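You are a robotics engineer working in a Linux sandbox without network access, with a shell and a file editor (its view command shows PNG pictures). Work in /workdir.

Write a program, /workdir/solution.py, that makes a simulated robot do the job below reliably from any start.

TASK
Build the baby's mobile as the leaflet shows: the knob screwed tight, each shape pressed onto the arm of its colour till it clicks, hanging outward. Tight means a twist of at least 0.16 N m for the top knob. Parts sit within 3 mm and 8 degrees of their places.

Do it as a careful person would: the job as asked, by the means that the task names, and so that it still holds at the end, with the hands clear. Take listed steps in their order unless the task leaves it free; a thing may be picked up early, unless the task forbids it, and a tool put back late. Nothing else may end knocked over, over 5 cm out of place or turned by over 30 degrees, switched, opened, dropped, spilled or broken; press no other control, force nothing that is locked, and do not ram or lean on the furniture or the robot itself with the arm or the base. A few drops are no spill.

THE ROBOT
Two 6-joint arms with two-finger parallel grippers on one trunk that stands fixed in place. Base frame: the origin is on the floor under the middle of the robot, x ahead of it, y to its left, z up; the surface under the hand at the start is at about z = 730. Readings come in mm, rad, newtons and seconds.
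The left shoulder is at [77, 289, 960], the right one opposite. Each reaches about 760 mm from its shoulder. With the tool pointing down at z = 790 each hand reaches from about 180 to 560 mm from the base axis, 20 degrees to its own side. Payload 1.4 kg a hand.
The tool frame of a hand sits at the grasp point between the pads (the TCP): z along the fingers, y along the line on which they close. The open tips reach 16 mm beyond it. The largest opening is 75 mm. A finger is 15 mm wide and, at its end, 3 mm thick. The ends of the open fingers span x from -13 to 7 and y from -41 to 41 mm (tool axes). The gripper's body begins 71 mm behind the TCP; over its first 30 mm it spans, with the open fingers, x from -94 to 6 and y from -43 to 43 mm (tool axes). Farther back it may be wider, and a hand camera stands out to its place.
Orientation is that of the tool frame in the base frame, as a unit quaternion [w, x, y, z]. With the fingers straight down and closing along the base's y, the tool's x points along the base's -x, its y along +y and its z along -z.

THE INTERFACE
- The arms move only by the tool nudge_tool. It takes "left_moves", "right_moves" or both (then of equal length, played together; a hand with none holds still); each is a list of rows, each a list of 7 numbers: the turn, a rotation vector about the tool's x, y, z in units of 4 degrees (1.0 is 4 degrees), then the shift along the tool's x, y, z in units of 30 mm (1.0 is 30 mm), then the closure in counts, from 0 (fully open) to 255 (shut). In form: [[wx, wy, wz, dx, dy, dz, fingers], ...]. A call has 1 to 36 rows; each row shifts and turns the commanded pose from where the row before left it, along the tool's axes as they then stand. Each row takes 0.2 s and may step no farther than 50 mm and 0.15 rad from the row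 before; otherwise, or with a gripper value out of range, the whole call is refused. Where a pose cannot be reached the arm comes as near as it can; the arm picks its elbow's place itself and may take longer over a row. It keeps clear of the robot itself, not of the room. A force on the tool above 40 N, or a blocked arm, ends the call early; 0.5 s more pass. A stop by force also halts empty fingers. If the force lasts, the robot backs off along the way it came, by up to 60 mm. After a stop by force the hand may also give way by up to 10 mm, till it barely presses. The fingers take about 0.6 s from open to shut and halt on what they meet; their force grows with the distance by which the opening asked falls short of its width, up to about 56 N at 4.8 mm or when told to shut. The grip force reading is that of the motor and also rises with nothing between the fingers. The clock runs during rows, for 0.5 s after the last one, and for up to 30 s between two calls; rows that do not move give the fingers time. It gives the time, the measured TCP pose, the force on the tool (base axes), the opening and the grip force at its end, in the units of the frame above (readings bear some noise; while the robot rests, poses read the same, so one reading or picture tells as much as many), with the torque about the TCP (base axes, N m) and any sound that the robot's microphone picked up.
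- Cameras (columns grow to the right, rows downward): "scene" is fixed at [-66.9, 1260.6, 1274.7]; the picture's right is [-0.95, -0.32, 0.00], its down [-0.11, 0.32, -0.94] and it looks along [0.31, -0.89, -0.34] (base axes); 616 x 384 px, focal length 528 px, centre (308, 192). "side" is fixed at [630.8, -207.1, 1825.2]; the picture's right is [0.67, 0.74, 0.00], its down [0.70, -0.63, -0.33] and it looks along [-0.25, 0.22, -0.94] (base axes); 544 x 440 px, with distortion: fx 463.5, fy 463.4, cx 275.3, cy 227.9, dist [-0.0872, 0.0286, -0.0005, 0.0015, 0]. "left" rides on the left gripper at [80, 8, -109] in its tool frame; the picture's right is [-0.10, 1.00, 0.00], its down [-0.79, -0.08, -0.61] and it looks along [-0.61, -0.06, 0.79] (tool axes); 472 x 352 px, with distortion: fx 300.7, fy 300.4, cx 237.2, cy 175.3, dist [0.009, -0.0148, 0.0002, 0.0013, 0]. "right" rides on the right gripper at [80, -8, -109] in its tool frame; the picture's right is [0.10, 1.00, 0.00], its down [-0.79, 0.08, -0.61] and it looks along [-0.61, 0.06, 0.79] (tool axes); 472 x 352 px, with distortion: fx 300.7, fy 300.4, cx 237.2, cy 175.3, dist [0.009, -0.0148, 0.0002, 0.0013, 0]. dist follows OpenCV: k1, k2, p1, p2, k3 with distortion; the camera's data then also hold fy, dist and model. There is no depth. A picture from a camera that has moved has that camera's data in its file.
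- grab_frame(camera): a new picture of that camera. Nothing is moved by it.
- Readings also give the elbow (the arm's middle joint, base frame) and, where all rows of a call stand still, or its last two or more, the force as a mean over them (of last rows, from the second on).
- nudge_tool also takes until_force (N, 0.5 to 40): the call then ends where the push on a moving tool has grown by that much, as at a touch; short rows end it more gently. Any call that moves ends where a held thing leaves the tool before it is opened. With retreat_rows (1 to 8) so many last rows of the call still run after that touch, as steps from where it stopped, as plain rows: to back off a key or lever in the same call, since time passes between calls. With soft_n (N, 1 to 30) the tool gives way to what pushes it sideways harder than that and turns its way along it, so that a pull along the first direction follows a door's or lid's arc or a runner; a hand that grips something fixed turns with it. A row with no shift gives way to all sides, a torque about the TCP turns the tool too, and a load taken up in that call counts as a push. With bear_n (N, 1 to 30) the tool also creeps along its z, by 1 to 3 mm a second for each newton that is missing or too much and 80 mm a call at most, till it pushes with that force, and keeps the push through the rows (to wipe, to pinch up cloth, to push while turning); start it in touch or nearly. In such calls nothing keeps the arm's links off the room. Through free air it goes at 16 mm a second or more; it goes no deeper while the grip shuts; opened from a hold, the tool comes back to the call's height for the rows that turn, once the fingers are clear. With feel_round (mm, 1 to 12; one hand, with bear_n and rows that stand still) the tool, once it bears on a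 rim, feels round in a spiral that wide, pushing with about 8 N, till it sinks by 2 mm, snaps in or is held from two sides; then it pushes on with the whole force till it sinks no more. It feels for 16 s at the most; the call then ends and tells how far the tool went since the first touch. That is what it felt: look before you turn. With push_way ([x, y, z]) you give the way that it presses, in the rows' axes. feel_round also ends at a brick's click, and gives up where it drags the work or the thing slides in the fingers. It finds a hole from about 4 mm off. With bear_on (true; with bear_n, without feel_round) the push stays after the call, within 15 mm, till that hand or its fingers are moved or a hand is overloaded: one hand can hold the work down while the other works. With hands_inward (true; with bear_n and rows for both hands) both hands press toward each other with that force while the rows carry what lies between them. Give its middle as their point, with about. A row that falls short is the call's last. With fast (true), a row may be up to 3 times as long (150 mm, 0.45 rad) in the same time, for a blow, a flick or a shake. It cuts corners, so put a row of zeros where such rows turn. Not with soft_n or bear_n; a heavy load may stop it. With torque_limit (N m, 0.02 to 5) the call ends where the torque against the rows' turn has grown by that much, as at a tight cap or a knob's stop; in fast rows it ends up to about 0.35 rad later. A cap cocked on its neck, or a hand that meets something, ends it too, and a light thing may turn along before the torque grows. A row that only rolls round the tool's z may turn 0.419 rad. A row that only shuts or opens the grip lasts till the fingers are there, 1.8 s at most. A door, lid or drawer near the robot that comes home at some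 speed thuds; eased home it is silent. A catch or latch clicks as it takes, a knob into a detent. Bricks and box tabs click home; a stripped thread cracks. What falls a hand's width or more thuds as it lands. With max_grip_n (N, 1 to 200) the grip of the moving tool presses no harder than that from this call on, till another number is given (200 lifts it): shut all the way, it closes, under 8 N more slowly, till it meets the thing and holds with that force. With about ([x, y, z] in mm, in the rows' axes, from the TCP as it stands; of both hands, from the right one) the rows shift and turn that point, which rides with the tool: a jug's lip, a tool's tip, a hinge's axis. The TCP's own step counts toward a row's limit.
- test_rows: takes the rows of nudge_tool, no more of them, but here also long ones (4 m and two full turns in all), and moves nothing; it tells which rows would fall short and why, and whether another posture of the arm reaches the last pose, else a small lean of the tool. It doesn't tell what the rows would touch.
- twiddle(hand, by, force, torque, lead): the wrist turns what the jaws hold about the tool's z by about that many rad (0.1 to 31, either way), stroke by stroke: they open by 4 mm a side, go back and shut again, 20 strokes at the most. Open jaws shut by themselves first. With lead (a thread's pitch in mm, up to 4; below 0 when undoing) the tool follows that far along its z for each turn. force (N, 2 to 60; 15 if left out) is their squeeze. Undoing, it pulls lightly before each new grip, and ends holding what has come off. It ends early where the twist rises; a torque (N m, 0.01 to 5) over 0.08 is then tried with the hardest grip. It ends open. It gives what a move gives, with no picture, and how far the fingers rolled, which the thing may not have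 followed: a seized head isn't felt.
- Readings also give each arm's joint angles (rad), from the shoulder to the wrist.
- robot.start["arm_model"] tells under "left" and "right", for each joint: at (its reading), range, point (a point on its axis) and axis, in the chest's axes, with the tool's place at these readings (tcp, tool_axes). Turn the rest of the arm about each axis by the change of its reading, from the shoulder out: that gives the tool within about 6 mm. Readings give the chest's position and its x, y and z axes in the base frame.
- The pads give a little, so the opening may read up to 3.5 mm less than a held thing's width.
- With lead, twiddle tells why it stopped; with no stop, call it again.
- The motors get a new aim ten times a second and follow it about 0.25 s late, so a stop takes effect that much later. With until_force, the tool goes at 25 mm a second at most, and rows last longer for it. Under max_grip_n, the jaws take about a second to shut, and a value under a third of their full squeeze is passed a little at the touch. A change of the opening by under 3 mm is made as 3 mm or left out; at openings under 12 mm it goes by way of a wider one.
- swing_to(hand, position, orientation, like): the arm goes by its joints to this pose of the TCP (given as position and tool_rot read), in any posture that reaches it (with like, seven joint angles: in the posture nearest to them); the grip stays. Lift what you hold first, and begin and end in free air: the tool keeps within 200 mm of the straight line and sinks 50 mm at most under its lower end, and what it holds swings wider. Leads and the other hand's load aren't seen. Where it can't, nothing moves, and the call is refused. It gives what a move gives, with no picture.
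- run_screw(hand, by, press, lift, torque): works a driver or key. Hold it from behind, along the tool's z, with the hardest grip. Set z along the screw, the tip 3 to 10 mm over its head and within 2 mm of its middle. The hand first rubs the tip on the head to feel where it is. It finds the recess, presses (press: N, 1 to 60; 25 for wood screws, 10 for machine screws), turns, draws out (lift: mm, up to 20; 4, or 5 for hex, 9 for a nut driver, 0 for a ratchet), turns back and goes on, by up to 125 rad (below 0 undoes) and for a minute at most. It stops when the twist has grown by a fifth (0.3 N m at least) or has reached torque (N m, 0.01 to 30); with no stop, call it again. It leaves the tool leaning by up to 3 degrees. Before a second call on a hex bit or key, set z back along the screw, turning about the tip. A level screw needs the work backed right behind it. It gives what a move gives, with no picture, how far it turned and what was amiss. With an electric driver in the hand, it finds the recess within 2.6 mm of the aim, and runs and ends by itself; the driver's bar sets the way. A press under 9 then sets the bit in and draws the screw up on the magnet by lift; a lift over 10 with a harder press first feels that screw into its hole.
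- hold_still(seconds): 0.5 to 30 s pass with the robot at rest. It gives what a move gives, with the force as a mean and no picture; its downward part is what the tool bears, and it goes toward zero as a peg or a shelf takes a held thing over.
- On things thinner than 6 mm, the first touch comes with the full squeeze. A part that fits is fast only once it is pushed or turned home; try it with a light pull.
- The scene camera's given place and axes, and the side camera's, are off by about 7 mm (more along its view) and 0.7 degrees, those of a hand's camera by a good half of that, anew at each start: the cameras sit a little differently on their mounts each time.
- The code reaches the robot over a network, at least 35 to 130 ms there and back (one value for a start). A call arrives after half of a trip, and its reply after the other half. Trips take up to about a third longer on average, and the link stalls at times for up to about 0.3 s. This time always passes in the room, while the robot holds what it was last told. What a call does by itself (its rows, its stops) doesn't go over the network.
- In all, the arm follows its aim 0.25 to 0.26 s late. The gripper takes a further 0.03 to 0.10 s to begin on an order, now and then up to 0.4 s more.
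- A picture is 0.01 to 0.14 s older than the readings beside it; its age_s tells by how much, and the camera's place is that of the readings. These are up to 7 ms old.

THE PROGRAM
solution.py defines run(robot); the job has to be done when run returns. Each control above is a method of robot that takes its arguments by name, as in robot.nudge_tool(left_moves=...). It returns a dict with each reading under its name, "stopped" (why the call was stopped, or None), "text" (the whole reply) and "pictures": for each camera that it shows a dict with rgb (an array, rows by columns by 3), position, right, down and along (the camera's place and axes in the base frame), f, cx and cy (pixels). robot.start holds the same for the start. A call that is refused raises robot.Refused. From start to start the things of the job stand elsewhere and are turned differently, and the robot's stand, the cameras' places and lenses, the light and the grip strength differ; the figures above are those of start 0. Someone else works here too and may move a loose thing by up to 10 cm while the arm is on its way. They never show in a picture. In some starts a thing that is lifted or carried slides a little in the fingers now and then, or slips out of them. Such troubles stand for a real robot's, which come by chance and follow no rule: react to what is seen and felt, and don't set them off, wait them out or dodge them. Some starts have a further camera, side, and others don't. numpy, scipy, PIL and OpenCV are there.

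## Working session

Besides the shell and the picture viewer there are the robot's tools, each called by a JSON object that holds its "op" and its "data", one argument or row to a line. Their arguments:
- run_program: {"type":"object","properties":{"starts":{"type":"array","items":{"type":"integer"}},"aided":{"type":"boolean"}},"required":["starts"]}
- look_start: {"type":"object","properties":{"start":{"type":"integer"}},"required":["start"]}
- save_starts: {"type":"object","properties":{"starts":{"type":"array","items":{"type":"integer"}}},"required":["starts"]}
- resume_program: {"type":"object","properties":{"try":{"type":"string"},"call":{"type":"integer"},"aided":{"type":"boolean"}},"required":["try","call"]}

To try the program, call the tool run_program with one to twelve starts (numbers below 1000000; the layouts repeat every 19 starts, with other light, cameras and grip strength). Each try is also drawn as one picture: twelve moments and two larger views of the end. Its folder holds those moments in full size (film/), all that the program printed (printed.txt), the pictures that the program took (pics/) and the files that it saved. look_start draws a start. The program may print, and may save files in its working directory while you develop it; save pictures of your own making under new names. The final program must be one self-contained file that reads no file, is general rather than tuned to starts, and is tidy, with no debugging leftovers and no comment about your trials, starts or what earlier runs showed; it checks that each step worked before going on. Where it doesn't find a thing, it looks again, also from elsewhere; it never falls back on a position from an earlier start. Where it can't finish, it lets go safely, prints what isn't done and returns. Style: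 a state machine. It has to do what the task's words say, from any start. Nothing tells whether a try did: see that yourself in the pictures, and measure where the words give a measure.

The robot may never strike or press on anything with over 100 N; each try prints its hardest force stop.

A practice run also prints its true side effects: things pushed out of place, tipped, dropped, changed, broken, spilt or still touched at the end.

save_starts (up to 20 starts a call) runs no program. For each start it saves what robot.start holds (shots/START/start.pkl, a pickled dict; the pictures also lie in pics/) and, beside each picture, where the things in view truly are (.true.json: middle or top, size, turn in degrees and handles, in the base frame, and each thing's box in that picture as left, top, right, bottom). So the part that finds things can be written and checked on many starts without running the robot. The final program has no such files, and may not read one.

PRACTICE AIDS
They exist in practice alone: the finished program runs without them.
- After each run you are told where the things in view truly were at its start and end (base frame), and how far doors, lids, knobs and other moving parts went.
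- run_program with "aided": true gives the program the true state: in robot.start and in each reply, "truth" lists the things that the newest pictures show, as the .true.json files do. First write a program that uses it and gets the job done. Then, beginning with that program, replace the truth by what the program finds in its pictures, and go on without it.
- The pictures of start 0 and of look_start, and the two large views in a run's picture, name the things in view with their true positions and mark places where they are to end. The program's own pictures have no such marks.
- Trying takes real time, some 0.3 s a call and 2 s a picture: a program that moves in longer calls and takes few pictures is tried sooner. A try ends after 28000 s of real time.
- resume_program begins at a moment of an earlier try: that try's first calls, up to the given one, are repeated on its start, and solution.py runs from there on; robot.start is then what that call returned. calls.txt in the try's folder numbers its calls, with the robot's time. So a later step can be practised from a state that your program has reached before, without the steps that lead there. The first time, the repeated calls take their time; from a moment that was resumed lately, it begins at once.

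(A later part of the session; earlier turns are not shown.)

```bash
cd /workdir && cat > /tmp/t.py <<'EOF'
j=job_of('050_start109',365);j.cell.robot=None;w=j.world
j.part='knob'
R=MODELS['knob'].rests();print([r[2,:3].round(2) for r in R])
w.add('knob',None,frame((450,150,BOARD_Z))@R[1],spread(1,1,1,1));w.sure.add('knob')
p=j.planner();side=[r for r in R if abs(r[2,2])<0.3]
rests=resting_places(w,'knob',j.site,side);print(len(rests))
G=p.grasps;print(len(G.tools),sorted(set(np.degrees(np.arccos(G.tools[:,2,2].clip(-1,1))).round().astype(int).tolist())))
goals=j.goals()
n1=n2=0
for c,pl in rests[:60]:
    a=p.estimate(p.start,[pl])[0];b=p.estimate(pl,goals)[0];n1+=np.isfinite(a);n2+=np.isfinite(b)
print(n1,n2)
up=resting_places(w,'knob',j.site,R)
print(sum(np.isfinite(p.estimate(pl,[u for _,u in up[:20]])[0]) for c,pl in rests[:30]))
EOF
dev/r.sh /tmp/t.py
```

```text
[array([0., 0., 1.]), array([-0., -0., -1.]), array([-0.92, -0.38, -0.  ]), array([ 0.64, -0.49, -0.59]), array([-0.75,  0.31,  0.58])]
200
5184 [0, 10, 20, 30, 40, 50, 60, 70, 80, 90, 100, 110, 120, 130, 140, 150, 160, 170, 180]
24 0
27
```

```bash
cd /workdir && python3 - <<'EOF'
exec(open('dev/ed.py').read())
sub('''            return self.detour(resting_places(self.world, self.name, site, sideways), goals)
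''','''            return self.detour(resting_places(self.world, self.name, site, sideways), [place for _, place in rests[:25]])
''')
EOF
cat > /tmp/t.py <<'EOF'
j=job_of('050_start109',365);j.cell.robot=None;w=j.world
j.part='knob';T0=w.pose('knob')
for xy in [None,(450,150),(400,-120),(520,80),(250,250)]:
    w.add('knob',None,frame((*xy,BOARD_Z))@MODELS['knob'].rests()[1] if xy else T0,spread(1,1,1,1));w.sure.add('knob')
    for k in range(5):
        j.setbacks.clear();t=time.time()
        try: s=j.choose()
        except Setback as e: print(xy,'setback',e);break
        print(xy,s,j.plan.side,round(j.plan.cost,1),j.plan.goal.seat is not None,j.plan.goal.pose[:3,3].round(),j.plan.goal.pose[2,:3].round(2),'%.1fs'%(time.time()-t),dict(j.setbacks))
        if j.plan.goal.seat: break
        w.add(j.part,None,j.plan.goal.pose,spread(1,1,1,1));w.sure.add(j.part)
EOF
dev/r.sh /tmp/t.py
```

```text
None setback no grasp in reach
(450, 150) setback no grasp in reach
(400, -120) setback no grasp in reach
(520, 80) setback no grasp in reach
(250, 250) State.PICK left 4.2 False [408. 260. 753.] [-0.92 -0.38 -0.  ] 6.6s {}
(250, 250) State.PICK left 3.2 False [520.  70. 739.] [0. 0. 1.] 1.9s {}
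(250, 250) State.PICK left 0.5 True [314.  51. 957.] [0.01 0.01 1.  ] 0.1s {}
```

```bash
cd /workdir && python3 - <<'EOF'
exec(open('dev/ed.py').read())
between('''    def plan(self, goals, site):''','''def moved_foot''','''    def turn_over(self, site):
        """The next transfer of a part that lies upside down: onto its side, or first to a place where that can be done."""
        rests = [[rest for rest in MODELS[self.name].rests() if abs(rest[2, 2] - up) < 0.2] for up in (1, 0, -1)]
        right, sideways, inverted = (resting_places(self.world, self.name, site, some) for some in rests)
        return (self.detour(sideways, [place for _, place in right[:25]])
                or self.detour(inverted[:60], [place for _, place in sideways[:60]]))

    def plan(self, goals, site):
        """The next transfer on the way to one of the goals, or None. With no goals, the part is just put aside."""
        direct = self.transfer(self.start, goals) if goals else None
        if (goals and self.name == "foot") or (direct and (self.start is None or direct.cost < 4)):
            return direct
        rests = resting_places(self.world, self.name, site, MODELS[self.name].rests())
        if self.start is None:
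            return self.detour(rests, []) or self.detour(resting_places(self.world, self.name, site, [self.as_held()]), [])
        best = self.detour(rests, goals, direct.cost - DETOUR_COST if direct else np.inf) or direct
        return self.turn_over(site) if best is None and self.start.pose[2, 2] < -0.8 else best


''')
EOF
cat >> /tmp/t.py <<'EOF'
w.add('knob',None,frame((560,-50,BOARD_Z)),spread(1,1,1,1));w.sure.add('knob')
A='orange/purple arm'
for xy in [(450,250),(350,300)]:
  for r in (1,3):
    w.add(A,None,frame((*xy,BOARD_Z))@spin(UP,90)@MODELS[A].rests()[r],spread(1,1,1,1));w.sure.add(A)
    for k in range(5):
        j.setbacks.clear();t=time.time()
        try: s=j.choose()
        except Setback as e: print(xy,'setback',e);break
        print(xy,j.part,j.plan.side,round(j.plan.cost,1),j.plan.goal.seat is not None,j.plan.goal.pose[:3,3].round(),j.plan.goal.pose[2,:3].round(2),'%.1fs'%(time.time()-t),dict(j.setbacks))
        if j.plan.goal.seat: break
        w.add(j.part,None,j.plan.goal.pose,spread(1,1,1,1));w.sure.add(j.part)
EOF
dev/r.sh /tmp/t.py
```

```text
None State.PICK left 2.4 False [430. 235. 764.] [-0. -0. -1.] 5.6s {}
None State.PICK left 4.0 False [423. 320. 753.] [-0.92 -0.38 -0.  ] 7.6s {}
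None State.PICK left 3.1 False [520. 100. 739.] [0. 0. 1.] 2.0s {}
None State.PICK left 0.5 True [314.  51. 957.] [0.01 0.01 1.  ] 0.1s {}
(450, 150) State.PICK left 1.9 False [445. 220. 764.] [-0. -0. -1.] 5.9s {}
(450, 150) State.PICK left 4.1 False [393. 290. 753.] [-0.92 -0.38 -0.  ] 7.8s {}
(450, 150) State.PICK left 3.1 False [505. 145. 739.] [0. 0. 1.] 2.3s {}
(450, 150) State.PICK left 0.5 True [314.  51. 957.] [0.01 0.01 1.  ] 0.1s {}
(400, -120) State.PICK right 2.3 False [ 445. -110.  764.] [-0. -0. -1.] 7.4s {}
(400, -120) State.PICK left 4.3 False [378. 305. 753.] [-0.92 -0.38 -0.  ] 6.9s {}
(400, -120) State.PICK left 3.0 False [520. 115. 739.] [0. 0. 1.] 2.0s {}
(400, -120) State.PICK left 0.5 True [314.  51. 957.] [0.01 0.01 1.  ] 0.1s {}
(520, 80) State.PICK left 2.0 False [460. 205. 764.] [-0. -0. -1.] 4.9s {}
(520, 80) State.PICK left 4.1 False [363. 260. 753.] [-0.92 -0.38 -0.  ] 7.3s {}
(520, 80) State.PICK left 3.2 False [520.  40. 739.] [0. 0. 1.] 2.5s {}
(520, 80) State.PICK left 0.5 True [314.  51. 957.] [0.01 0.01 1.  ] 0.1s {}
(250, 250) State.PICK left 4.1 False [502.  22. 753.] [-0.92 -0.38 -0.  ] 8.5s {}
(250, 250) State.PICK right 3.1 False [520.  70. 739.] [0. 0. 1.] 2.9s {}
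(250, 250) State.PICK left 0.5 True [314.  51. 957.] [ 0.   -0.01  1.  ] 0.1s {}
(450, 250) setback no grasp in reach
(450, 250) setback no grasp in reach
(350, 300) setback no grasp in reach
(350, 300) setback no grasp in reach
```

```bash
cd /workdir && ./mk.py -r 048_start109 342 /tmp/exp.py
```

```text
resume runs/048_start109 342
```

{"op": "resume_program", "data": {
  "try": "runs/048_start109",
  "call": 342,
  "aided": true
}}

```text
start 109: the program ran to its end; ended at 1070 s after 162 calls; force stops 0; side effects: wj mobile board is still touched; wm knob is still touched; picture: runs/051_start109/film.png
truly, at the start (base frame, mm): weighted foot middle [392.0, -76.0, 760.0], turned -33.0 degrees; mobile mast middle [275.0, 11.0, 749.0], turned 94.0 degrees; hub disc middle [636.0, 357.0, 734.0], turned -129.0 degrees; yellow and blue arm middle [425.0, 301.0, 748.0], turned -90.0 degrees; pink and teal arm middle [295.0, 301.0, 748.0], turned -90.0 degrees; orange and purple arm middle [360.0, 301.0, 748.0], turned 90.0 degrees; top knob middle [521.0, 79.0, 751.0], turned 29.0 degrees; yellow hanging star middle [524.0, -329.0, 740.0], turned -153.0 degrees; blue hanging cloud middle [335.0, -374.0, 799.0], turned 0.0 degrees; pink hanging heart middle [268.0, -320.0, 744.0], turned 128.0 degrees; teal hanging fish middle [465.0, -374.0, 800.0], turned 0.0 degrees; orange hanging sun middle [262.0, -413.0, 745.0], turned 11.0 degrees; purple hanging moon middle [513.0, -136.0, 755.0], turned 100.0 degrees; green project board middle [375.0, 11.0, 782.0], turned -90.0 degrees; baby mobile leaflet middle [709.0, 68.0, 863.0], turned -84.0 degrees
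truly, at the end (base frame, mm): weighted foot middle [300.0, 53.0, 760.0], turned -90.0 degrees; mobile mast middle [300.0, 53.0, 856.0], turned -90.0 degrees; hub disc middle [300.0, 53.0, 915.0], turned 150.0 degrees; yellow and blue arm middle [300.0, 53.0, 928.0], turned 150.0 degrees; pink and teal arm middle [300.0, 53.0, 938.0], turned -150.0 degrees; orange and purple arm middle [300.0, 53.0, 948.0], turned -90.0 degrees; top knob middle [493.0, 136.0, 759.0], turned 6.0 degrees; yellow hanging star middle [524.0, -329.0, 740.0], turned -153.0 degrees; blue hanging cloud middle [335.0, -374.0, 799.0], turned 0.0 degrees; pink hanging heart middle [268.0, -320.0, 744.0], turned 128.0 degrees; teal hanging fish middle [465.0, -374.0, 800.0], turned 0.0 degrees; orange hanging sun middle [263.0, -413.0, 745.0], turned 11.0 degrees; purple hanging moon middle [513.0, -136.0, 755.0], turned 115.0 degrees; green project board middle [375.0, 11.0, 782.0], turned -90.0 degrees; baby mobile leaflet middle [709.0, 68.0, 863.0], turned -84.0 degrees
[381 719s] pick (knob): the fingers don't get round it
[425 812s] lay (knob): the left hand rests on something
[437 849s] lay (knob): the left hand rests on something
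[448 885s] lay (knob): the left hand rests on something
[459 921s] lay (knob): the left hand rests on something
[470 959s] lay (knob): the left hand rests on something
[481 996s] lay (knob): the left hand rests on something
[493 1035s] lay (knob): the left hand rests on something
[504 1070s] lay (knob): the left hand rests on something
calls 504 clock 1070 real 593 cpu 37
```

```bash
cd /workdir; ./ff 051_start109 360 450 "" 200 | cut -c1-220 | head -70
```

```text
--- 051_start109 360-450
[360] gripped 28.4 29.2
[362] lifted 28.4 [-0.23 -0.31 -1.75 0.23 -0.07 -0.26]
[362] == CARRY knob
[364] == LAY knob left cost 0.5 w 29 [520. 115.] lean 30/30
[367] down [ 0.42 0.93 -0.26 -0. -0. -0. ] [-5.1 4.1 0.7]
[370] == CHOOSE knob
[370] == PICK knob left cost 3.9 w 29 [517. 37.] lean 40/50
[375] recapture knob knob [0]
[381] at grasp [-0.92 -0.75 -2.11] [-10.1 7.2 18. ]
[381] pick (knob): the fingers don't get round it
[381] == RECOVER knob
[384] == CHOOSE knob
[384] == LOCATE knob
[387] == CHOOSE knob
[387] == PICK knob left cost 4.6 w 29 [423. 275.] lean 52/41
[395] at grasp [ 0.12 -0.05 -0.04] [-1.2 -0.2 2.5]
[396] gripped 28.7 29.2
[398] lifted 28.7 [-0.22 0.25 0.2 0.91 -0.98 -0.02]
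[398] == CARRY knob
[401] == LAY knob left cost 0.7 w 29 [423. 275.] lean 40/39
[405] down [ 0.31 -0.3 -0.47 0. -0. -0. ] [-1.6 -0.6 3.4]
[408] == CHOOSE knob
[408] == PICK knob left cost 3.2 w 29 [505. 130.] lean 30/60
[418] at grasp [ 0.66 -0.12 0.99] [-4.6 2.7 2. ]
[419] gripped 27.4 29.2
[421] lifted 27.4 [-0.74 -0.34 0.42 -0.37 -0. 0.17]
[421] == CARRY knob
[423] == LAY knob left cost 1.1 w 29 [505. 130.] lean 60/60
[425] lay (knob): the left hand rests on something
[425] == RECOVER knob
[432] == CHOOSE knob
[432] == CARRY knob
[435] == LAY knob left cost 1.9 w 29 [505. 130.] lean 60/60
[437] lay (knob): the left hand rests on something
[437] == RECOVER knob
[443] == CHOOSE knob
[443] == CARRY knob
[446] == LAY knob left cost 1.9 w 29 [505. 130.] lean 60/60
[448] lay (knob): the left hand rests on something
[448] == RECOVER knob
```

```bash
cd /workdir && sed -n 1,140p src/f_plan.py; cat > /tmp/t.py <<'EOF'
j=job_of('051_start109',423);w=j.world
T=j.over_goal(6);print(T.round(2));print(Obstacles(w,'left').gaps(w.joints_for('left',T),29))
print((carried(T,gripper_corners(29))[:,2]-739).min())
EOF
dev/r.sh /tmp/t.py; ls runs/051_start109/film | head -20
```

```text
# ---------------------------------------------------------------------------------------------------------------------
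# Keeping clear

STAND = np.array([-300.0, -460.0, 790.0]), np.array([165.0, 460.0, 858.0])
LEVERS = np.array([700, 700, 520, 320, 260, 170])  # how far a joint may move any point of the arm, for each rad
POLE = np.array([(-44.0, 0.0, z) for z in range(880, 1300, 45)]), np.full(10, 46.0)
FAR, HEAP_RADIUS, SHOULDER_RADIUS, BODY_MARGIN = 60.0, 110.0, 62.0, 8.0


class Pieces:
    """A union of convex pieces, each given by its corners."""

    def __init__(self, pieces):
        planes = [np.unique(ConvexHull(corners).equations.round(3), axis=0) for corners in pieces]
        self.corners, self.planes = np.concatenate(pieces), np.concatenate(planes)
        self.starts = np.cumsum([0] + [len(each) for each in planes[:-1]])

    def distance(self, points):
        return np.maximum.reduceat(self.planes[:, :3] @ points.T + self.planes[:, 3:], self.starts).min(0)


def build_gripper():
    sections = finger_sections(0, 1)
    sections[-1][:, 2] = FINGER_REACH
    root = np.concatenate([sections[0], sections[0] - (0, 0, 14), sections[1]])
    finger = Pieces([np.concatenate(sections[2:]), np.concatenate(sections[1:3]) - (3, 0, 0), root])
    camera = put(frame((66, 0, -114), LEFT * 38 * DEGREE), box(-13, 13, -19, 19, -13, 13))
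    body = [box(-95, 7, -44, 44, -109, -70), put(shift(-44), cylinder(31, -200, -90, 8)), camera,
            box(-20, 66, -12, 12, -126, -110)]
    return finger, Pieces([solid[0] for solid in body])


FINGER_PIECES, BODY_PIECES = build_gripper()


def finger_distance(points, opening):
    """How far points of the tool frame are from the fingers."""
    return FINGER_PIECES.distance(np.column_stack([points[:, 0], np.abs(points[:, 1]) - opening / 2, points[:, 2]]))


def gripper_distance(points, opening):
    return np.minimum(finger_distance(points, opening), BODY_PIECES.distance(points) - BODY_MARGIN)


def gripper_corners(opening):
    finger = FINGER_PIECES.corners + (0, opening / 2, 0)
    return np.concatenate([finger, finger * (1, -1, 1), BODY_PIECES.corners])


GRIPPER_BALLS = np.array([(0, 18, 8, 22), (0, -18, 8, 22), (-15, 0, -35, 40), (-44, 0, -85, 62), (-44, 0, -165, 52),
                          (66, 0, -114, 34)], float)
CAMERA_BALL = np.array([70.0, 0, -116, 42])  # the robot keeps this much room between its camera and itself


def link_balls(points, axes, sign):
    """Centres of balls that cover an arm from its shoulder to its wrist, and their radii."""
    lines = [np.linspace(points[k], points[k + 1], count, endpoint=False) for k, count in ((1, 5), (2, 6), (3, 2))]
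    centres = np.vstack(lines + [points[4], points[4] + 55 * sign * axes[4]])
    return centres, np.array([55.0] * 9 + [48.0] * 2 + [42.0] * 4)


def arms_gap(world, joints):
    """Roughly how far the two arms are apart, each at the readings given for its side."""
    balls = []
    for side, sign in SIDES.items():
        points, axes, tool = world.chain(side, joints[side])
        links = np.column_stack(link_balls(points, axes, sign))
        balls.append(np.vstack([links, np.column_stack([carried(tool, GRIPPER_BALLS[:, :3]), GRIPPER_BALLS[:, 3]])]))
    return (norm(balls[0][:, None, :3] - balls[1][:, :3], axis=2) - balls[0][:, 3:] - balls[1][:, 3]).min()


class Obstacles:
    """All that one arm has to keep clear of, with what it holds; poses may put things elsewhere, or nowhere."""

    def __init__(self, world, side, poses=None, other_arm=True):
        self.world, self.side = world, side
        poses = {name: world.pose(name) for name in world.things()} | (poses or {})
        clouds, balls = [np.zeros((1, 3))], [POLE]
        for centre in world.clutter:
            room = [norm(world.middle(name) - centre) - 75 for name in PARTS if world.loose(name)]
            balls.append((centre[None], [min(room + [HEAP_RADIUS])]))
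        for name, pose in poses.items():
            holder = world.parent[world.root(name)] if name in world else None
            if pose is not None and holder != side and (other_arm or holder is None):
                shell = MODELS[name].shell
                clouds.append(carried(pose, shell[shell[:, 2] > 1] if name == "board" else shell))
        held = [carried(world.relative(side, name), MODELS[name].shell[::len(MODELS[name].shell) // 250 + 1])
                for name in world.things() if world.parent[world.root(name)] == side]
        self.load = np.concatenate(held) if held else None
        if other_arm:
            other = OTHER[side]
            points, axes, tool = world.chain(other, world.joints[other])
            clouds.append(carried(tool, gripper_model(round(world.opening[other])).shell))
            balls += [link_balls(points, axes, SIDES[other]),
                      (carried(tool, np.array([(66.0, 0, -114), (20, 0, -118), (-82, 0, -100)])), np.array([24.0, 20, 25]))]
        self.points = np.concatenate(clouds)
        self.tree = cKDTree(self.points)
        self.centres, self.radii = (np.concatenate(column) for column in zip(*balls))

    def off_ground(self, points):
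        return points[:, 2] - self.world.ground(points)

    def off_fixed(self, points):
        """Distance from the robot's stand, from clutter and from the other arm's links."""
        stand = norm(np.maximum(np.maximum(STAND[0] - points, points - STAND[1]), 0), axis=1)
        return np.minimum(stand, (norm(points[:, None] - self.centres, axis=2) - self.radii).min(1))

    def roomy(self, tools):
        """A quick and rough test of many poses of the tool: whether the gripper may be clear there."""
        centres = (GRIPPER_BALLS[:, :3] @ tools[:, :3, :3].transpose(0, 2, 1) + tools[:, None, :3, 3]).reshape(-1, 3)
        room = np.minimum(self.tree.query(centres, distance_upper_bound=70)[0], self.off_ground(centres))
        return (np.minimum(room, self.off_fixed(centres)).reshape(-1, len(GRIPPER_BALLS)) > GRIPPER_BALLS[:, 3]).all(1)

    def gaps(self, joints, opening, tool=None):
        """The least gaps of the gripper to the ground, of the gripper to things, of the rest of the arm and of its load."""
        points, axes, at_joints = self.world.chain(self.side, joints)
        tool = at_joints if tool is None else tool
        corners = carried(tool, gripper_corners(opening))
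        near = carried(inverse(tool), self.points)
        near = near[(np.abs(near - (-8, 0, -92)) < np.array([92, 65, 108]) + FAR / 2 + BODY_MARGIN).all(1)]
        gripper = min(gripper_distance(near, opening).min(initial=FAR / 2),
                      (gripper_distance(carried(inverse(tool), self.centres), opening) - self.radii).min())
        centres, radii = link_balls(points, axes, SIDES[self.side])
        links = np.minimum(self.tree.query(centres, distance_upper_bound=120)[0], self.off_ground(centres))
        links = np.minimum(links, self.off_fixed(centres)) - radii
        shoulder = np.vstack([centres[:4], points[0] - 60 * UP])
        own = gripper_distance(carried(inverse(tool), shoulder), opening).min() - SHOULDER_RADIUS
        camera = self.off_fixed(carried(tool, CAMERA_BALL[None, :3]))[0] - CAMERA_BALL[3]
        rest, load = min(links[1:].min(), self.off_fixed(corners).min(), own, camera), FAR
        if self.load is not None:
            held = carried(tool, self.load)
            load = min(self.tree.query(held, distance_upper_bound=FAR)[0].min(), self.off_ground(held).min(),
                       self.off_fixed(held).min(), norm(held[::5, None] - shoulder, axis=2).min() - SHOULDER_RADIUS)
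        return np.array([self.off_ground(corners).min(), gripper, rest, load])

    def spare(self, joints, opening, margins):
        """By how much the gaps exceed these margins."""
        return (self.gaps(joints, opening) - margins).min() if leeway(joints) > -0.03 else -FAR

    def free(self, start, end, opening, margins):
[[ -0.17   0.94   0.3  501.27]
 [  0.47   0.34  -0.82 139.84]
 [ -0.87   0.    -0.49 763.16]
 [  0.     0.     0.     1.  ]]
[ 6.2  30.   84.23  5.97]
6.208923260811048
00_635s.png
01_670s.png
02_708s.png
03_748s.png
04_788s.png
05_831s.png
06_831s.png
07_881s.png
08_933s.png
09_984s.png
10_1038s.png
11_1070s.png
```

View /workdir/runs/051_start109/film.png

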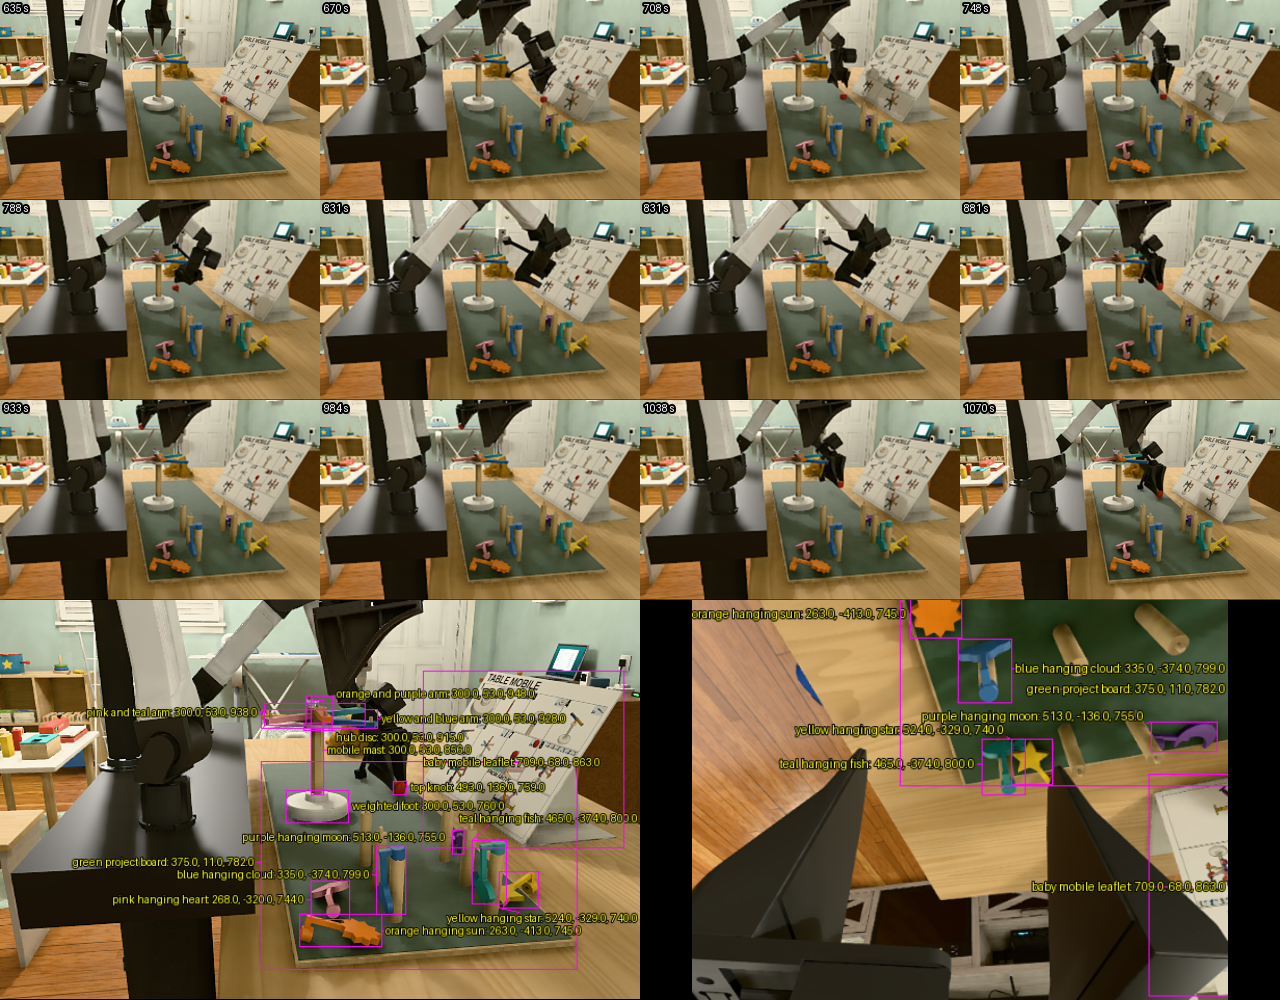

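```bash
cd /workdir && cat > dev/z9.py <<'EOF'
# z9.py RUNS : the body's least gap to the ground at picks and lays
import re
for r in sys.argv[1:]:
    c=pickle.load(open(rundir(r)+'/cks.pkl','rb'));L=open(rundir(r)+'/log.txt').read();ks=sorted(c);tot=0
    for a,b in zip(ks,ks[1:]):
        j=loads(c[a]);w=j.world
        if j.state.name not in('PICK','LAY'): continue
        tot+=1
        T=j.grasp_pose() if j.state.name=='PICK' else j.over_goal(0)
        pts=carried(T,BODY_PIECES.corners);g=pts[:,2]-w.ground(pts);k=g.argmin()
        if g[k]<16:
            m=[l for l in L.split('\n') if ('at grasp' in l or '] down' in l or 'rests' in l) and a<int(l[1:].split()[0])<=b]
            print(r,a,j.state.name,j.part,'gap %.1f'%g[k],BODY_PIECES.corners[k].round(),m[:1])
    print(r,tot,flush=True)
EOF
dev/two.sh dev/z9.py 051_start109 $(ls runs | grep '^04[678]_') 2>&1 | grep "gap" | cut -c1-200
```

```text
051_start109 370 PICK knob gap 13.6 [-95.  44. -70.] ['[381 719s] at grasp [-0.92 -0.75 -2.11] [-10.1   7.2  18. ]']
051_start109 401 LAY knob gap 14.0 [-95. -44. -70.] ['[405 773s] down [ 0.31 -0.3  -0.47  0.   -0.   -0.  ] [-1.6 -0.6  3.4]']
051_start109 423 LAY knob gap 0.2 [  84.  -19. -112.] ['[425 812s] lay (knob): the left hand rests on something']
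051_start109 435 LAY knob gap 0.1 [  84.  -19. -112.] ['[437 849s] lay (knob): the left hand rests on something']
051_start109 446 LAY knob gap 0.1 [  84.  -19. -112.] ['[448 885s] lay (knob): the left hand rests on something']
051_start109 457 LAY knob gap 0.0 [  84.  -19. -112.] ['[459 921s] lay (knob): the left hand rests on something']
051_start109 468 LAY knob gap -0.1 [  84.  -19. -112.] ['[470 959s] lay (knob): the left hand rests on something']
051_start109 479 LAY knob gap -0.2 [  84.  -19. -112.] ['[481 996s] lay (knob): the left hand rests on something']
051_start109 490 LAY knob gap -0.3 [  84.  -19. -112.] ['[493 1035s] lay (knob): the left hand rests on something']
051_start109 502 LAY knob gap -0.2 [  84.  -19. -112.] ['[504 1070s] lay (knob): the left hand rests on something']
046_start56 136 PICK disc gap 14.7 [  84.   19. -112.] ['[146 246s] at grasp [-0.75 -0.34  0.07] [-8.6 -1.1  2.5]']
046_start57 566 PICK moon gap 8.9 [-95. -44. -70.] ['[573 1072s] at grasp [ 0.88 -0.61 -0.25] [ 1.6 -2.5 -2.1]']
046_start59 672 PICK moon gap 7.4 [-95.  44. -70.] ['[681 1284s] at grasp [-1.18 -0.15 -0.61] [-2.7  2.1  3.3]']
046_start60 724 PICK heart gap 13.6 [  84.   19. -112.] ['[734 1488s] at grasp [0.51 0.58 0.51] [-1.  -0.7  2.5]']
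046_start60 800 PICK moon gap 9.0 [-95.  44. -70.] ['[812 1675s] at grasp [-0.77  0.1  -0.65] [-0.6  0.5  3.8]']
046_start62 566 PICK moon gap 8.2 [-95. -44. -70.] ['[575 1040s] at grasp [-0.71 -0.36 -0.69] [-6.3 -3.4  4.2]']
046_start65 690 PICK moon gap 8.0 [-95. -44. -70.] ['[699 1284s] at grasp [-0.82  0.5  -0.31] [-1.4 -0.5  4.1]']
046_start70 635 PICK star gap 9.7 [  84.   19. -112.] ['[644 1189s] at grasp [0.31 0.75 0.34] [-4.5 -3.2  1.8]']
046_start70 726 PICK moon gap 13.5 [  84.  -19. -112.] ['[735 1355s] at grasp [-0.73  0.92 -0.26] [-7.4  2.5  2.7]']
046_start71 737 PICK moon gap 8.7 [-95.  44. -70.] ['[749 1414s] at grasp [-1.09  0.95 -0.28] [-5.9  3.1  3.9]']
047_start63 585 PICK moon gap 10.1 [  84.  -19. -112.] ['[595 1106s] at grasp [-0.63 -0.25 -1.07] [-3.2  1.3  2.2]']
047_start72 668 PICK moon gap 9.9 [-95.  44. -70.] ['[680 1352s] at grasp [-1.01 -0.17 -1.27] [-1.1  0.6  5.4]']
047_start74 732 PICK moon gap 12.3 [  84.  -19. -112.] ['[741 1385s] at grasp [-0.13 -0.1   0.23] [-2.   1.2 -0.1]']
047_start75 182 PICK disc gap 14.5 [  84.   19. -112.] ['[190 336s] at grasp [ 0.96  0.36 -0.19] [-2.5 -0.6  1.9]']
047_start75 839 PICK heart gap 15.2 [  84.  -19. -112.] ['[849 1648s] at grasp [-0.77  1.09  0.1 ] [ 1.1 -1.9  0.5]']
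047_start77 692 PICK moon gap 7.8 [-95. -44. -70.] ['[703 1327s] at grasp [-1.42 -0.53 -0.81] [ 0.2 -0.4  2.2]']
047_start85 599 PICK moon gap 11.9 [  84.   19. -112.] ['[609 1152s] at grasp [ 0.03 -0.19 -0.1 ] [-3.2 -1.   2.4]']
047_start89 814 PICK moon gap 7.5 [-95.  44. -70.] ['[823 1568s] at grasp [-0.87 -1.37 -0.16] [-1.3  0.3  1.8]']
047_start90 795 PICK moon gap 9.2 [-95.  44. -70.] ['[804 1568s] at grasp [-0.61  1.14 -0.36] [-0.3  0.4  1.4]']
048_start100 576 PICK moon gap 10.1 [-95.  44. -70.] ['[584 1100s] at grasp [-0.18  0.01 -0.38] [-4.3  0.5  2.7]']
048_start103 863 PICK moon gap 11.8 [  84.   19. -112.] ['[873 1597s] at grasp [-1.29 -0.28 -0.29] [ 1.5 -0.3 -0.3]']
048_start104 818 PICK moon gap 7.4 [  84.   19. -112.] ['[826 1596s] at grasp [ 0.2   0.03 -0.49] [-4.3 -0.8  2.6]']
048_start108 546 PICK moon gap 7.6 [-95. -44. -70.] ['[556 1027s] at grasp [-0.55  0.08 -0.42] [-2.9  3.2  3.8]']
048_start112 692 PICK moon gap 12.4 [  84.  -19. -112.] ['[699 1340s] at grasp [ 0.5  -0.42 -0.53] [-1.   1.6  1.9]']
048_start113 153 PICK disc gap 14.1 [  84.  -19. -112.] ['[161 302s] at grasp [ 1.23 -0.2  -0.4 ] [-0.8 -0.1  2. ]']
048_start113 811 PICK moon gap 9.5 [-95.  44. -70.] ['[818 1662s] at grasp [ 0.31 -0.3  -0.26] [-1.9 -0.7  3.2]']
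048_start85 839 PICK moon gap 8.7 [-95. -44. -70.] ['[849 1553s] at grasp [-0.38 -0.21 -0.4 ] [-1.9 -0.9  2.1]']
```

```bash
cd /workdir && python3 - <<'EOF'
exec(open('dev/ed.py').read())
sub('''        return np.array([self.off_ground(corners).min(), gripper, rest, load])''','''        ground = min(self.off_ground(corners).min(), self.off_ground(carried(tool, BODY_PIECES.corners)).min() - BODY_HEADROOM)
        return np.array([ground, gripper, rest, load])''')
sub('''FAR, HEAP_RADIUS, SHOULDER_RADIUS, BODY_MARGIN = 60.0, 110.0, 62.0, 8.0
''','''FAR, HEAP_RADIUS, SHOULDER_RADIUS = 60.0, 110.0, 62.0
BODY_MARGIN, BODY_HEADROOM = 8.0, 7.0  # how much farther than the fingers the gripper's body stays from things and ground
''')
sub('''            raise Setback("its place has been taken")
        hand.line(self.over_goal(6))''','''            raise Setback("its place has been taken")
        self.tried_place = self.plan.goal
        hand.line(self.over_goal(6))''')
sub('''        blocked = self.part == "mast" and self.foot_astray() if goal.seat else self.place_taken()''','''        blocked = self.part == "mast" and self.foot_astray() if goal.seat else goal is self.tried_place or self.place_taken()''')
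sub('''        self.sought, self.site, self.turn_left = None, None, 0.0''','''        self.sought, self.site, self.tried_place, self.turn_left = None, None, None, 0.0''')
sub('''        if self.holding() and not self.plan.goal.seat:
''','''        if self.holding() and self.plan.goal is self.tried_place:
''')
EOF
cat > /tmp/exp.py <<'EOF'
def prelude(job):
    job.world.__dict__.setdefault('proven',set(PARTS));job.setbacks.clear();job.__dict__.setdefault('tried_place',None)
    if job.state==State.PICK: job.state=State.CHOOSE
EXP_AT=lambda job: job.world.built_in('knob')
EOF
./mk.py -r 051_start109 408 /tmp/exp.py; grep -n "def route" -A22 src/f_plan.py
```

```text
resume runs/051_start109 408
152:    def route(self, start, end, opening, margin=14.0):
153-        """Waypoints in joint space from start to end, or None. Two trees grow toward each other, then get pruned."""
154-        margins = np.minimum(margin, np.minimum(self.gaps(start, opening), self.gaps(end, opening)) - 1)
155-        if self.free(start, end, opening, margins):
156-            return [start, end]
157-        trees = [[[start]], [[end]]]
158-        for attempt in range(700):
159-            growing, other = trees[attempt % 2], trees[1 - attempt % 2]
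160-            aim = start + (end - start) * RANDOM.uniform(-0.1, 1.1) + (0, -0.25, -0.1, 0.2, 0, 0)
161-            aim = np.clip(aim + RANDOM.normal(0, 0.15 + attempt % 260 / 400, 6), LOWEST + 0.05, HIGHEST - 0.05)
162-            branch = min(growing, key=lambda path: LEVERS @ np.abs(path[-1] - aim))
163-            for part in (1, 0.4, 0.15):
164-                tip = branch[-1] + part * (aim - branch[-1])
165-                if self.spare(tip, opening, margins) > 0 and self.free(tip, branch[-1], opening, margins):
166-                    growing.append(branch + [tip])
167-                    partner = min(other, key=lambda path: LEVERS @ np.abs(path[-1] - tip))
168-                    if self.free(tip, partner[-1], opening, margins):
169-                        path = growing[-1] + partner[::-1]
170-                        return self.pruned(path if attempt % 2 == 0 else path[::-1], opening, margins)
171-                    break
172-        return None
173-
174-    def pruned(self, path, opening, margins):
```

{"op": "resume_program", "data": {
  "try": "runs/051_start109",
  "call": 408,
  "aided": true
}}

```text
start 109: the program ran to its end; ended at 858 s after 17 calls; force stops 0; side effects: none; picture: runs/052_start109/film.png
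truly, at the start (base frame, mm): weighted foot middle [392.0, -76.0, 760.0], turned -33.0 degrees; mobile mast middle [275.0, 11.0, 749.0], turned 94.0 degrees; hub disc middle [636.0, 357.0, 734.0], turned -129.0 degrees; yellow and blue arm middle [425.0, 301.0, 748.0], turned -90.0 degrees; pink and teal arm middle [295.0, 301.0, 748.0], turned -90.0 degrees; orange and purple arm middle [360.0, 301.0, 748.0], turned 90.0 degrees; top knob middle [521.0, 79.0, 751.0], turned 29.0 degrees; yellow hanging star middle [524.0, -329.0, 740.0], turned -153.0 degrees; blue hanging cloud middle [335.0, -374.0, 799.0], turned 0.0 degrees; pink hanging heart middle [268.0, -320.0, 744.0], turned 128.0 degrees; teal hanging fish middle [465.0, -374.0, 800.0], turned 0.0 degrees; orange hanging sun middle [262.0, -413.0, 745.0], turned 11.0 degrees; purple hanging moon middle [513.0, -136.0, 755.0], turned 100.0 degrees; green project board middle [375.0, 11.0, 782.0], turned -90.0 degrees; baby mobile leaflet middle [709.0, 68.0, 863.0], turned -84.0 degrees
truly, at the end (base frame, mm): weighted foot middle [300.0, 53.0, 760.0], turned -90.0 degrees; mobile mast middle [300.0, 53.0, 856.0], turned -90.0 degrees; hub disc middle [300.0, 53.0, 915.0], turned 150.0 degrees; yellow and blue arm middle [300.0, 53.0, 928.0], turned 150.0 degrees; pink and teal arm middle [300.0, 53.0, 938.0], turned -150.0 degrees; orange and purple arm middle [300.0, 53.0, 948.0], turned -90.0 degrees; top knob middle [414.0, 269.0, 754.0], turned 33.0 degrees; yellow hanging star middle [524.0, -329.0, 740.0], turned -153.0 degrees; blue hanging cloud middle [335.0, -374.0, 799.0], turned 0.0 degrees; pink hanging heart middle [268.0, -320.0, 744.0], turned 128.0 degrees; teal hanging fish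 middle [465.0, -374.0, 800.0], turned 0.0 degrees; orange hanging sun middle [262.0, -413.0, 745.0], turned 11.0 degrees; purple hanging moon middle [513.0, -136.0, 755.0], turned 100.0 degrees; green project board middle [375.0, 11.0, 782.0], turned -90.0 degrees; toddler t-shirt middle [508.0, 638.0, 765.0], its own corners (two of the hem, then the upper outer ends) [[415.0, 614.0, 734.0], [508.0, 608.0, 731.0], [584.0, 573.0, 733.0], [476.0, 733.0, 731.0]], the middle of its top edge [599.0, 679.0, 739.0], 22% lying open; baby mobile leaflet middle [709.0, 68.0, 863.0], turned -84.0 degrees
[408 0s] choose (knob): no grasp in reach
[413 797s] choose (knob): no grasp in reach
[417 818s] choose (knob): no grasp in reach
[421 838s] choose (knob): no grasp in reach
[425 857s] choose (knob): no grasp in reach
calls 425 clock 857 real 138 cpu 81
```

```bash
cd /workdir && python3 - <<'EOF'
exec(open('dev/ed.py').read())
sub('''        """The next transfer of a part that lies upside down: onto its side, or first to a place where that can be done."""''','''        """The next transfer of a knob that has fallen over: to where it can be set upright, or else laid on its side."""''')
sub('''        return self.turn_over(site) if best is None and self.start.pose[2, 2] < -0.8 else best''','''        return self.turn_over(site) if best is None and self.name == "knob" and self.start.pose[2, 2] < 0.9 else best''')
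EOF
cat > /tmp/t.py <<'EOF'
j=job_of('052_start109',425);j.cell.robot=None;w=j.world
j.part='knob';T0=w.pose('knob');R=MODELS['knob'].rests()
for a in sys.argv[1:]:
    x,y,yaw,r=eval(a)
    w.add('knob',None,frame((x,y,BOARD_Z))@spin(UP,yaw)@R[r] if x else T0,spread(1,1,1,1));w.sure.add('knob')
    for k in range(6):
        j.setbacks.clear();t=time.time()
        try: s=j.choose()
        except Setback as e: print(a,'setback',e);break
        print(a,j.plan.side,round(j.plan.cost,1),j.plan.goal.seat is not None,j.plan.goal.pose[:3,3].round(),j.plan.goal.pose[2,:3].round(2),'%.1fs'%(time.time()-t),dict(j.setbacks))
        if j.plan.goal.seat: break
        w.add(j.part,None,j.plan.goal.pose,spread(1,1,1,1));w.sure.add(j.part)
EOF
dev/two.sh /tmp/t.py 0,0,0,0 450,150,0,2 450,150,90,2 400,-120,40,2 250,250,200,2 450,150,0,1 250,250,0,1 500,300,270,2
```

```text
0,0,0,0 left 2.4 False [338. 238. 753.] [-0.92 -0.38 -0.  ] 8.1s {}
0,0,0,0 left 3.1 False [505. 130. 739.] [0. 0. 1.] 2.2s {}
0,0,0,0 left 0.5 True [314.  50. 957.] [0.   0.01 1.  ] 0.1s {}
450,150,0,2 left 2.4 False [424. 209. 753.] [-0.92 -0.38 -0.  ] 6.1s {}
450,150,0,2 left 3.2 False [520. 115. 739.] [0. 0. 1.] 1.7s {}
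450,150,0,2 left 0.5 True [314.  50. 957.] [0.   0.01 1.  ] 0.1s {}
450,150,90,2 left 2.9 False [490. 220. 739.] [0. 0. 1.] 2.0s {}
450,150,90,2 left 0.5 True [314.  50. 957.] [0.   0.01 1.  ] 0.1s {}
400,-120,40,2 left 4.0 False [505. 190. 739.] [0. 0. 1.] 1.9s {}
400,-120,40,2 left 0.5 True [314.  50. 957.] [-0.    0.01  1.  ] 0.1s {}
250,250,200,2 left 2.2 False [508. 133. 753.] [-0.92 -0.38 -0.  ] 4.1s {}
250,250,200,2 left 2.8 False [475. 190. 739.] [0. 0. 1.] 1.6s {}
250,250,200,2 left 0.5 True [314.  50. 957.] [0.   0.01 1.  ] 0.1s {}
450,150,0,1 left 2.3 False [520. 145. 764.] [-0. -0. -1.] 8.9s {}
450,150,0,1 left 4.3 False [377. 300. 753.] [-0.92 -0.38 -0.  ] 9.3s {}
450,150,0,1 left 3.0 False [490. 190. 739.] [0. 0. 1.] 2.4s {}
450,150,0,1 left 0.5 True [314.  50. 957.] [0.   0.01 1.  ] 0.1s {}
250,250,0,1 left 5.1 False [502.  82. 753.] [-0.92 -0.38 -0.  ] 8.2s {}
250,250,0,1 right 3.5 False [505. 100. 739.] [0. 0. 1.] 2.5s {}
250,250,0,1 left 0.5 True [314.  50. 957.] [ 0.   -0.01  1.  ] 0.1s {}
500,300,270,2 left 2.3 False [349. 254. 753.] [-0.92 -0.38 -0.  ] 7.2s {}
500,300,270,2 left 3.1 False [520. 115. 739.] [0. 0. 1.] 1.5s {}
500,300,270,2 left 0.5 True [314.  50. 957.] [0.   0.01 1.  ] 0.1s {}
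```

```bash
cd /workdir && ./mk.py -r 052_start109 425 /tmp/exp.py
```

```text
resume runs/052_start109 425
```

{"op": "resume_program", "data": {
  "try": "runs/052_start109",
  "call": 17,
  "aided": true
}}

```text
start 109: the program ran to its end; ended at 283 s after 121 calls; force stops 0; side effects: wm knob is still touched; picture: runs/053_start109/film.png
truly, at the start (base frame, mm): weighted foot middle [392.0, -76.0, 760.0], turned -33.0 degrees; mobile mast middle [275.0, 11.0, 749.0], turned 94.0 degrees; hub disc middle [636.0, 357.0, 734.0], turned -129.0 degrees; yellow and blue arm middle [425.0, 301.0, 748.0], turned -90.0 degrees; pink and teal arm middle [295.0, 301.0, 748.0], turned -90.0 degrees; orange and purple arm middle [360.0, 301.0, 748.0], turned 90.0 degrees; top knob middle [521.0, 79.0, 751.0], turned 29.0 degrees; yellow hanging star middle [524.0, -329.0, 740.0], turned -153.0 degrees; blue hanging cloud middle [335.0, -374.0, 799.0], turned 0.0 degrees; pink hanging heart middle [268.0, -320.0, 744.0], turned 128.0 degrees; teal hanging fish middle [465.0, -374.0, 800.0], turned 0.0 degrees; orange hanging sun middle [262.0, -413.0, 745.0], turned 11.0 degrees; purple hanging moon middle [513.0, -136.0, 755.0], turned 100.0 degrees; green project board middle [375.0, 11.0, 782.0], turned -90.0 degrees; baby mobile leaflet middle [709.0, 68.0, 863.0], turned -84.0 degrees
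truly, at the end (base frame, mm): weighted foot middle [392.0, -76.0, 760.0], turned -33.0 degrees; mobile mast middle [275.0, 11.0, 749.0], turned 94.0 degrees; hub disc middle [636.0, 357.0, 734.0], turned -129.0 degrees; yellow and blue arm middle [425.0, 301.0, 748.0], turned -90.0 degrees; pink and teal arm middle [295.0, 301.0, 748.0], turned -90.0 degrees; orange and purple arm middle [360.0, 301.0, 748.0], turned 90.0 degrees; top knob middle [260.0, 372.0, 1040.0], turned 82.0 degrees; yellow hanging star middle [524.0, -329.0, 740.0], turned -153.0 degrees; blue hanging cloud middle [335.0, -374.0, 799.0], turned 0.0 degrees; pink hanging heart middle [268.0, -320.0, 744.0], turned 128.0 degrees; teal hanging fish middle [465.0, -374.0, 800.0], turned 0.0 degrees; orange hanging sun middle [262.0, -413.0, 745.0], turned 11.0 degrees; purple hanging moon middle [513.0, -136.0, 755.0], turned 100.0 degrees; green project board middle [375.0, 11.0, 782.0], turned -90.0 degrees
[428 28s] locate (knob): the left hand hasn't followed its command
[455 81s] carry (knob): its seat isn't where it was
[461 101s] locate (knob): the right hand hasn't followed its command
[476 129s] locate (knob): the mobile doesn't show as it was built
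[490 159s] locate (knob): the mobile doesn't show as it was built
[504 190s] locate (knob): the mobile doesn't show as it was built
[518 224s] locate (knob): the mobile doesn't show as it was built
[532 254s] locate (knob): the mobile doesn't show as it was built
[546 283s] locate (knob): the mobile doesn't show as it was built
calls 546 clock 283 real 446 cpu 128
```

```bash
cd /workdir && tail -2 runs/052_start109/calls.txt | cut -c1-150
```

```text
424 857.4 s nudge_tool
425 857.5 s grab_frame
```

{"op": "resume_program", "data": {
  "try": "runs/052_start109",
  "call": 425,
  "aided": true
}}

```text
start 109: the program ran to its end; ended at 1019 s after 89 calls; force stops 0; side effects: none; picture: runs/054_start109/film.png
truly, at the start (base frame, mm): weighted foot middle [392.0, -76.0, 760.0], turned -33.0 degrees; mobile mast middle [275.0, 11.0, 749.0], turned 94.0 degrees; hub disc middle [636.0, 357.0, 734.0], turned -129.0 degrees; yellow and blue arm middle [425.0, 301.0, 748.0], turned -90.0 degrees; pink and teal arm middle [295.0, 301.0, 748.0], turned -90.0 degrees; orange and purple arm middle [360.0, 301.0, 748.0], turned 90.0 degrees; top knob middle [521.0, 79.0, 751.0], turned 29.0 degrees; yellow hanging star middle [524.0, -329.0, 740.0], turned -153.0 degrees; blue hanging cloud middle [335.0, -374.0, 799.0], turned 0.0 degrees; pink hanging heart middle [268.0, -320.0, 744.0], turned 128.0 degrees; teal hanging fish middle [465.0, -374.0, 800.0], turned 0.0 degrees; orange hanging sun middle [262.0, -413.0, 745.0], turned 11.0 degrees; purple hanging moon middle [513.0, -136.0, 755.0], turned 100.0 degrees; green project board middle [375.0, 11.0, 782.0], turned -90.0 degrees; baby mobile leaflet middle [709.0, 68.0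, 863.0], turned -84.0 degrees
truly, at the end (base frame, mm): weighted foot middle [300.0, 53.0, 760.0], turned -90.0 degrees; mobile mast middle [300.0, 54.0, 856.0], turned -93.0 degrees; hub disc middle [300.0, 54.0, 915.0], turned 147.0 degrees; yellow and blue arm middle [300.0, 54.0, 928.0], turned 147.0 degrees; pink and teal arm middle [300.0, 54.0, 938.0], turned -153.0 degrees; orange and purple arm middle [300.0, 54.0, 948.0], turned -93.0 degrees; top knob middle [300.0, 54.0, 968.0], turned -85.0 degrees; yellow hanging star middle [524.0, -329.0, 740.0], turned -153.0 degrees; blue hanging cloud middle [335.0, -374.0, 799.0], turned 0.0 degrees; pink hanging heart middle [268.0, -320.0, 744.0], turned 128.0 degrees; teal hanging fish middle [465.0, -374.0, 800.0], turned 0.0 degrees; orange hanging sun middle [262.0, -413.0, 745.0], turned 11.0 degrees; purple hanging moon middle [513.0, -136.0, 755.0], turned 115.0 degrees; green project board middle [375.0, 11.0, 782.0], turned -90.0 degrees; baby mobile leaflet middle [709.0, 68.0, 863.0], turned -84.0 degrees
calls 514 clock 1019 real 228 cpu 21
```

```bash
cd /workdir && rm -rf src_055 && cp -r src src_055 && ./mkfinal.py && python3 dev/unused.py; ./mk.py; df -h /workdir | tail -1
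```

```text
2816 lines; 0 over 130; False
unused: []
undefined: set()
/dev/vda        252G   18G   64G  23% /
```

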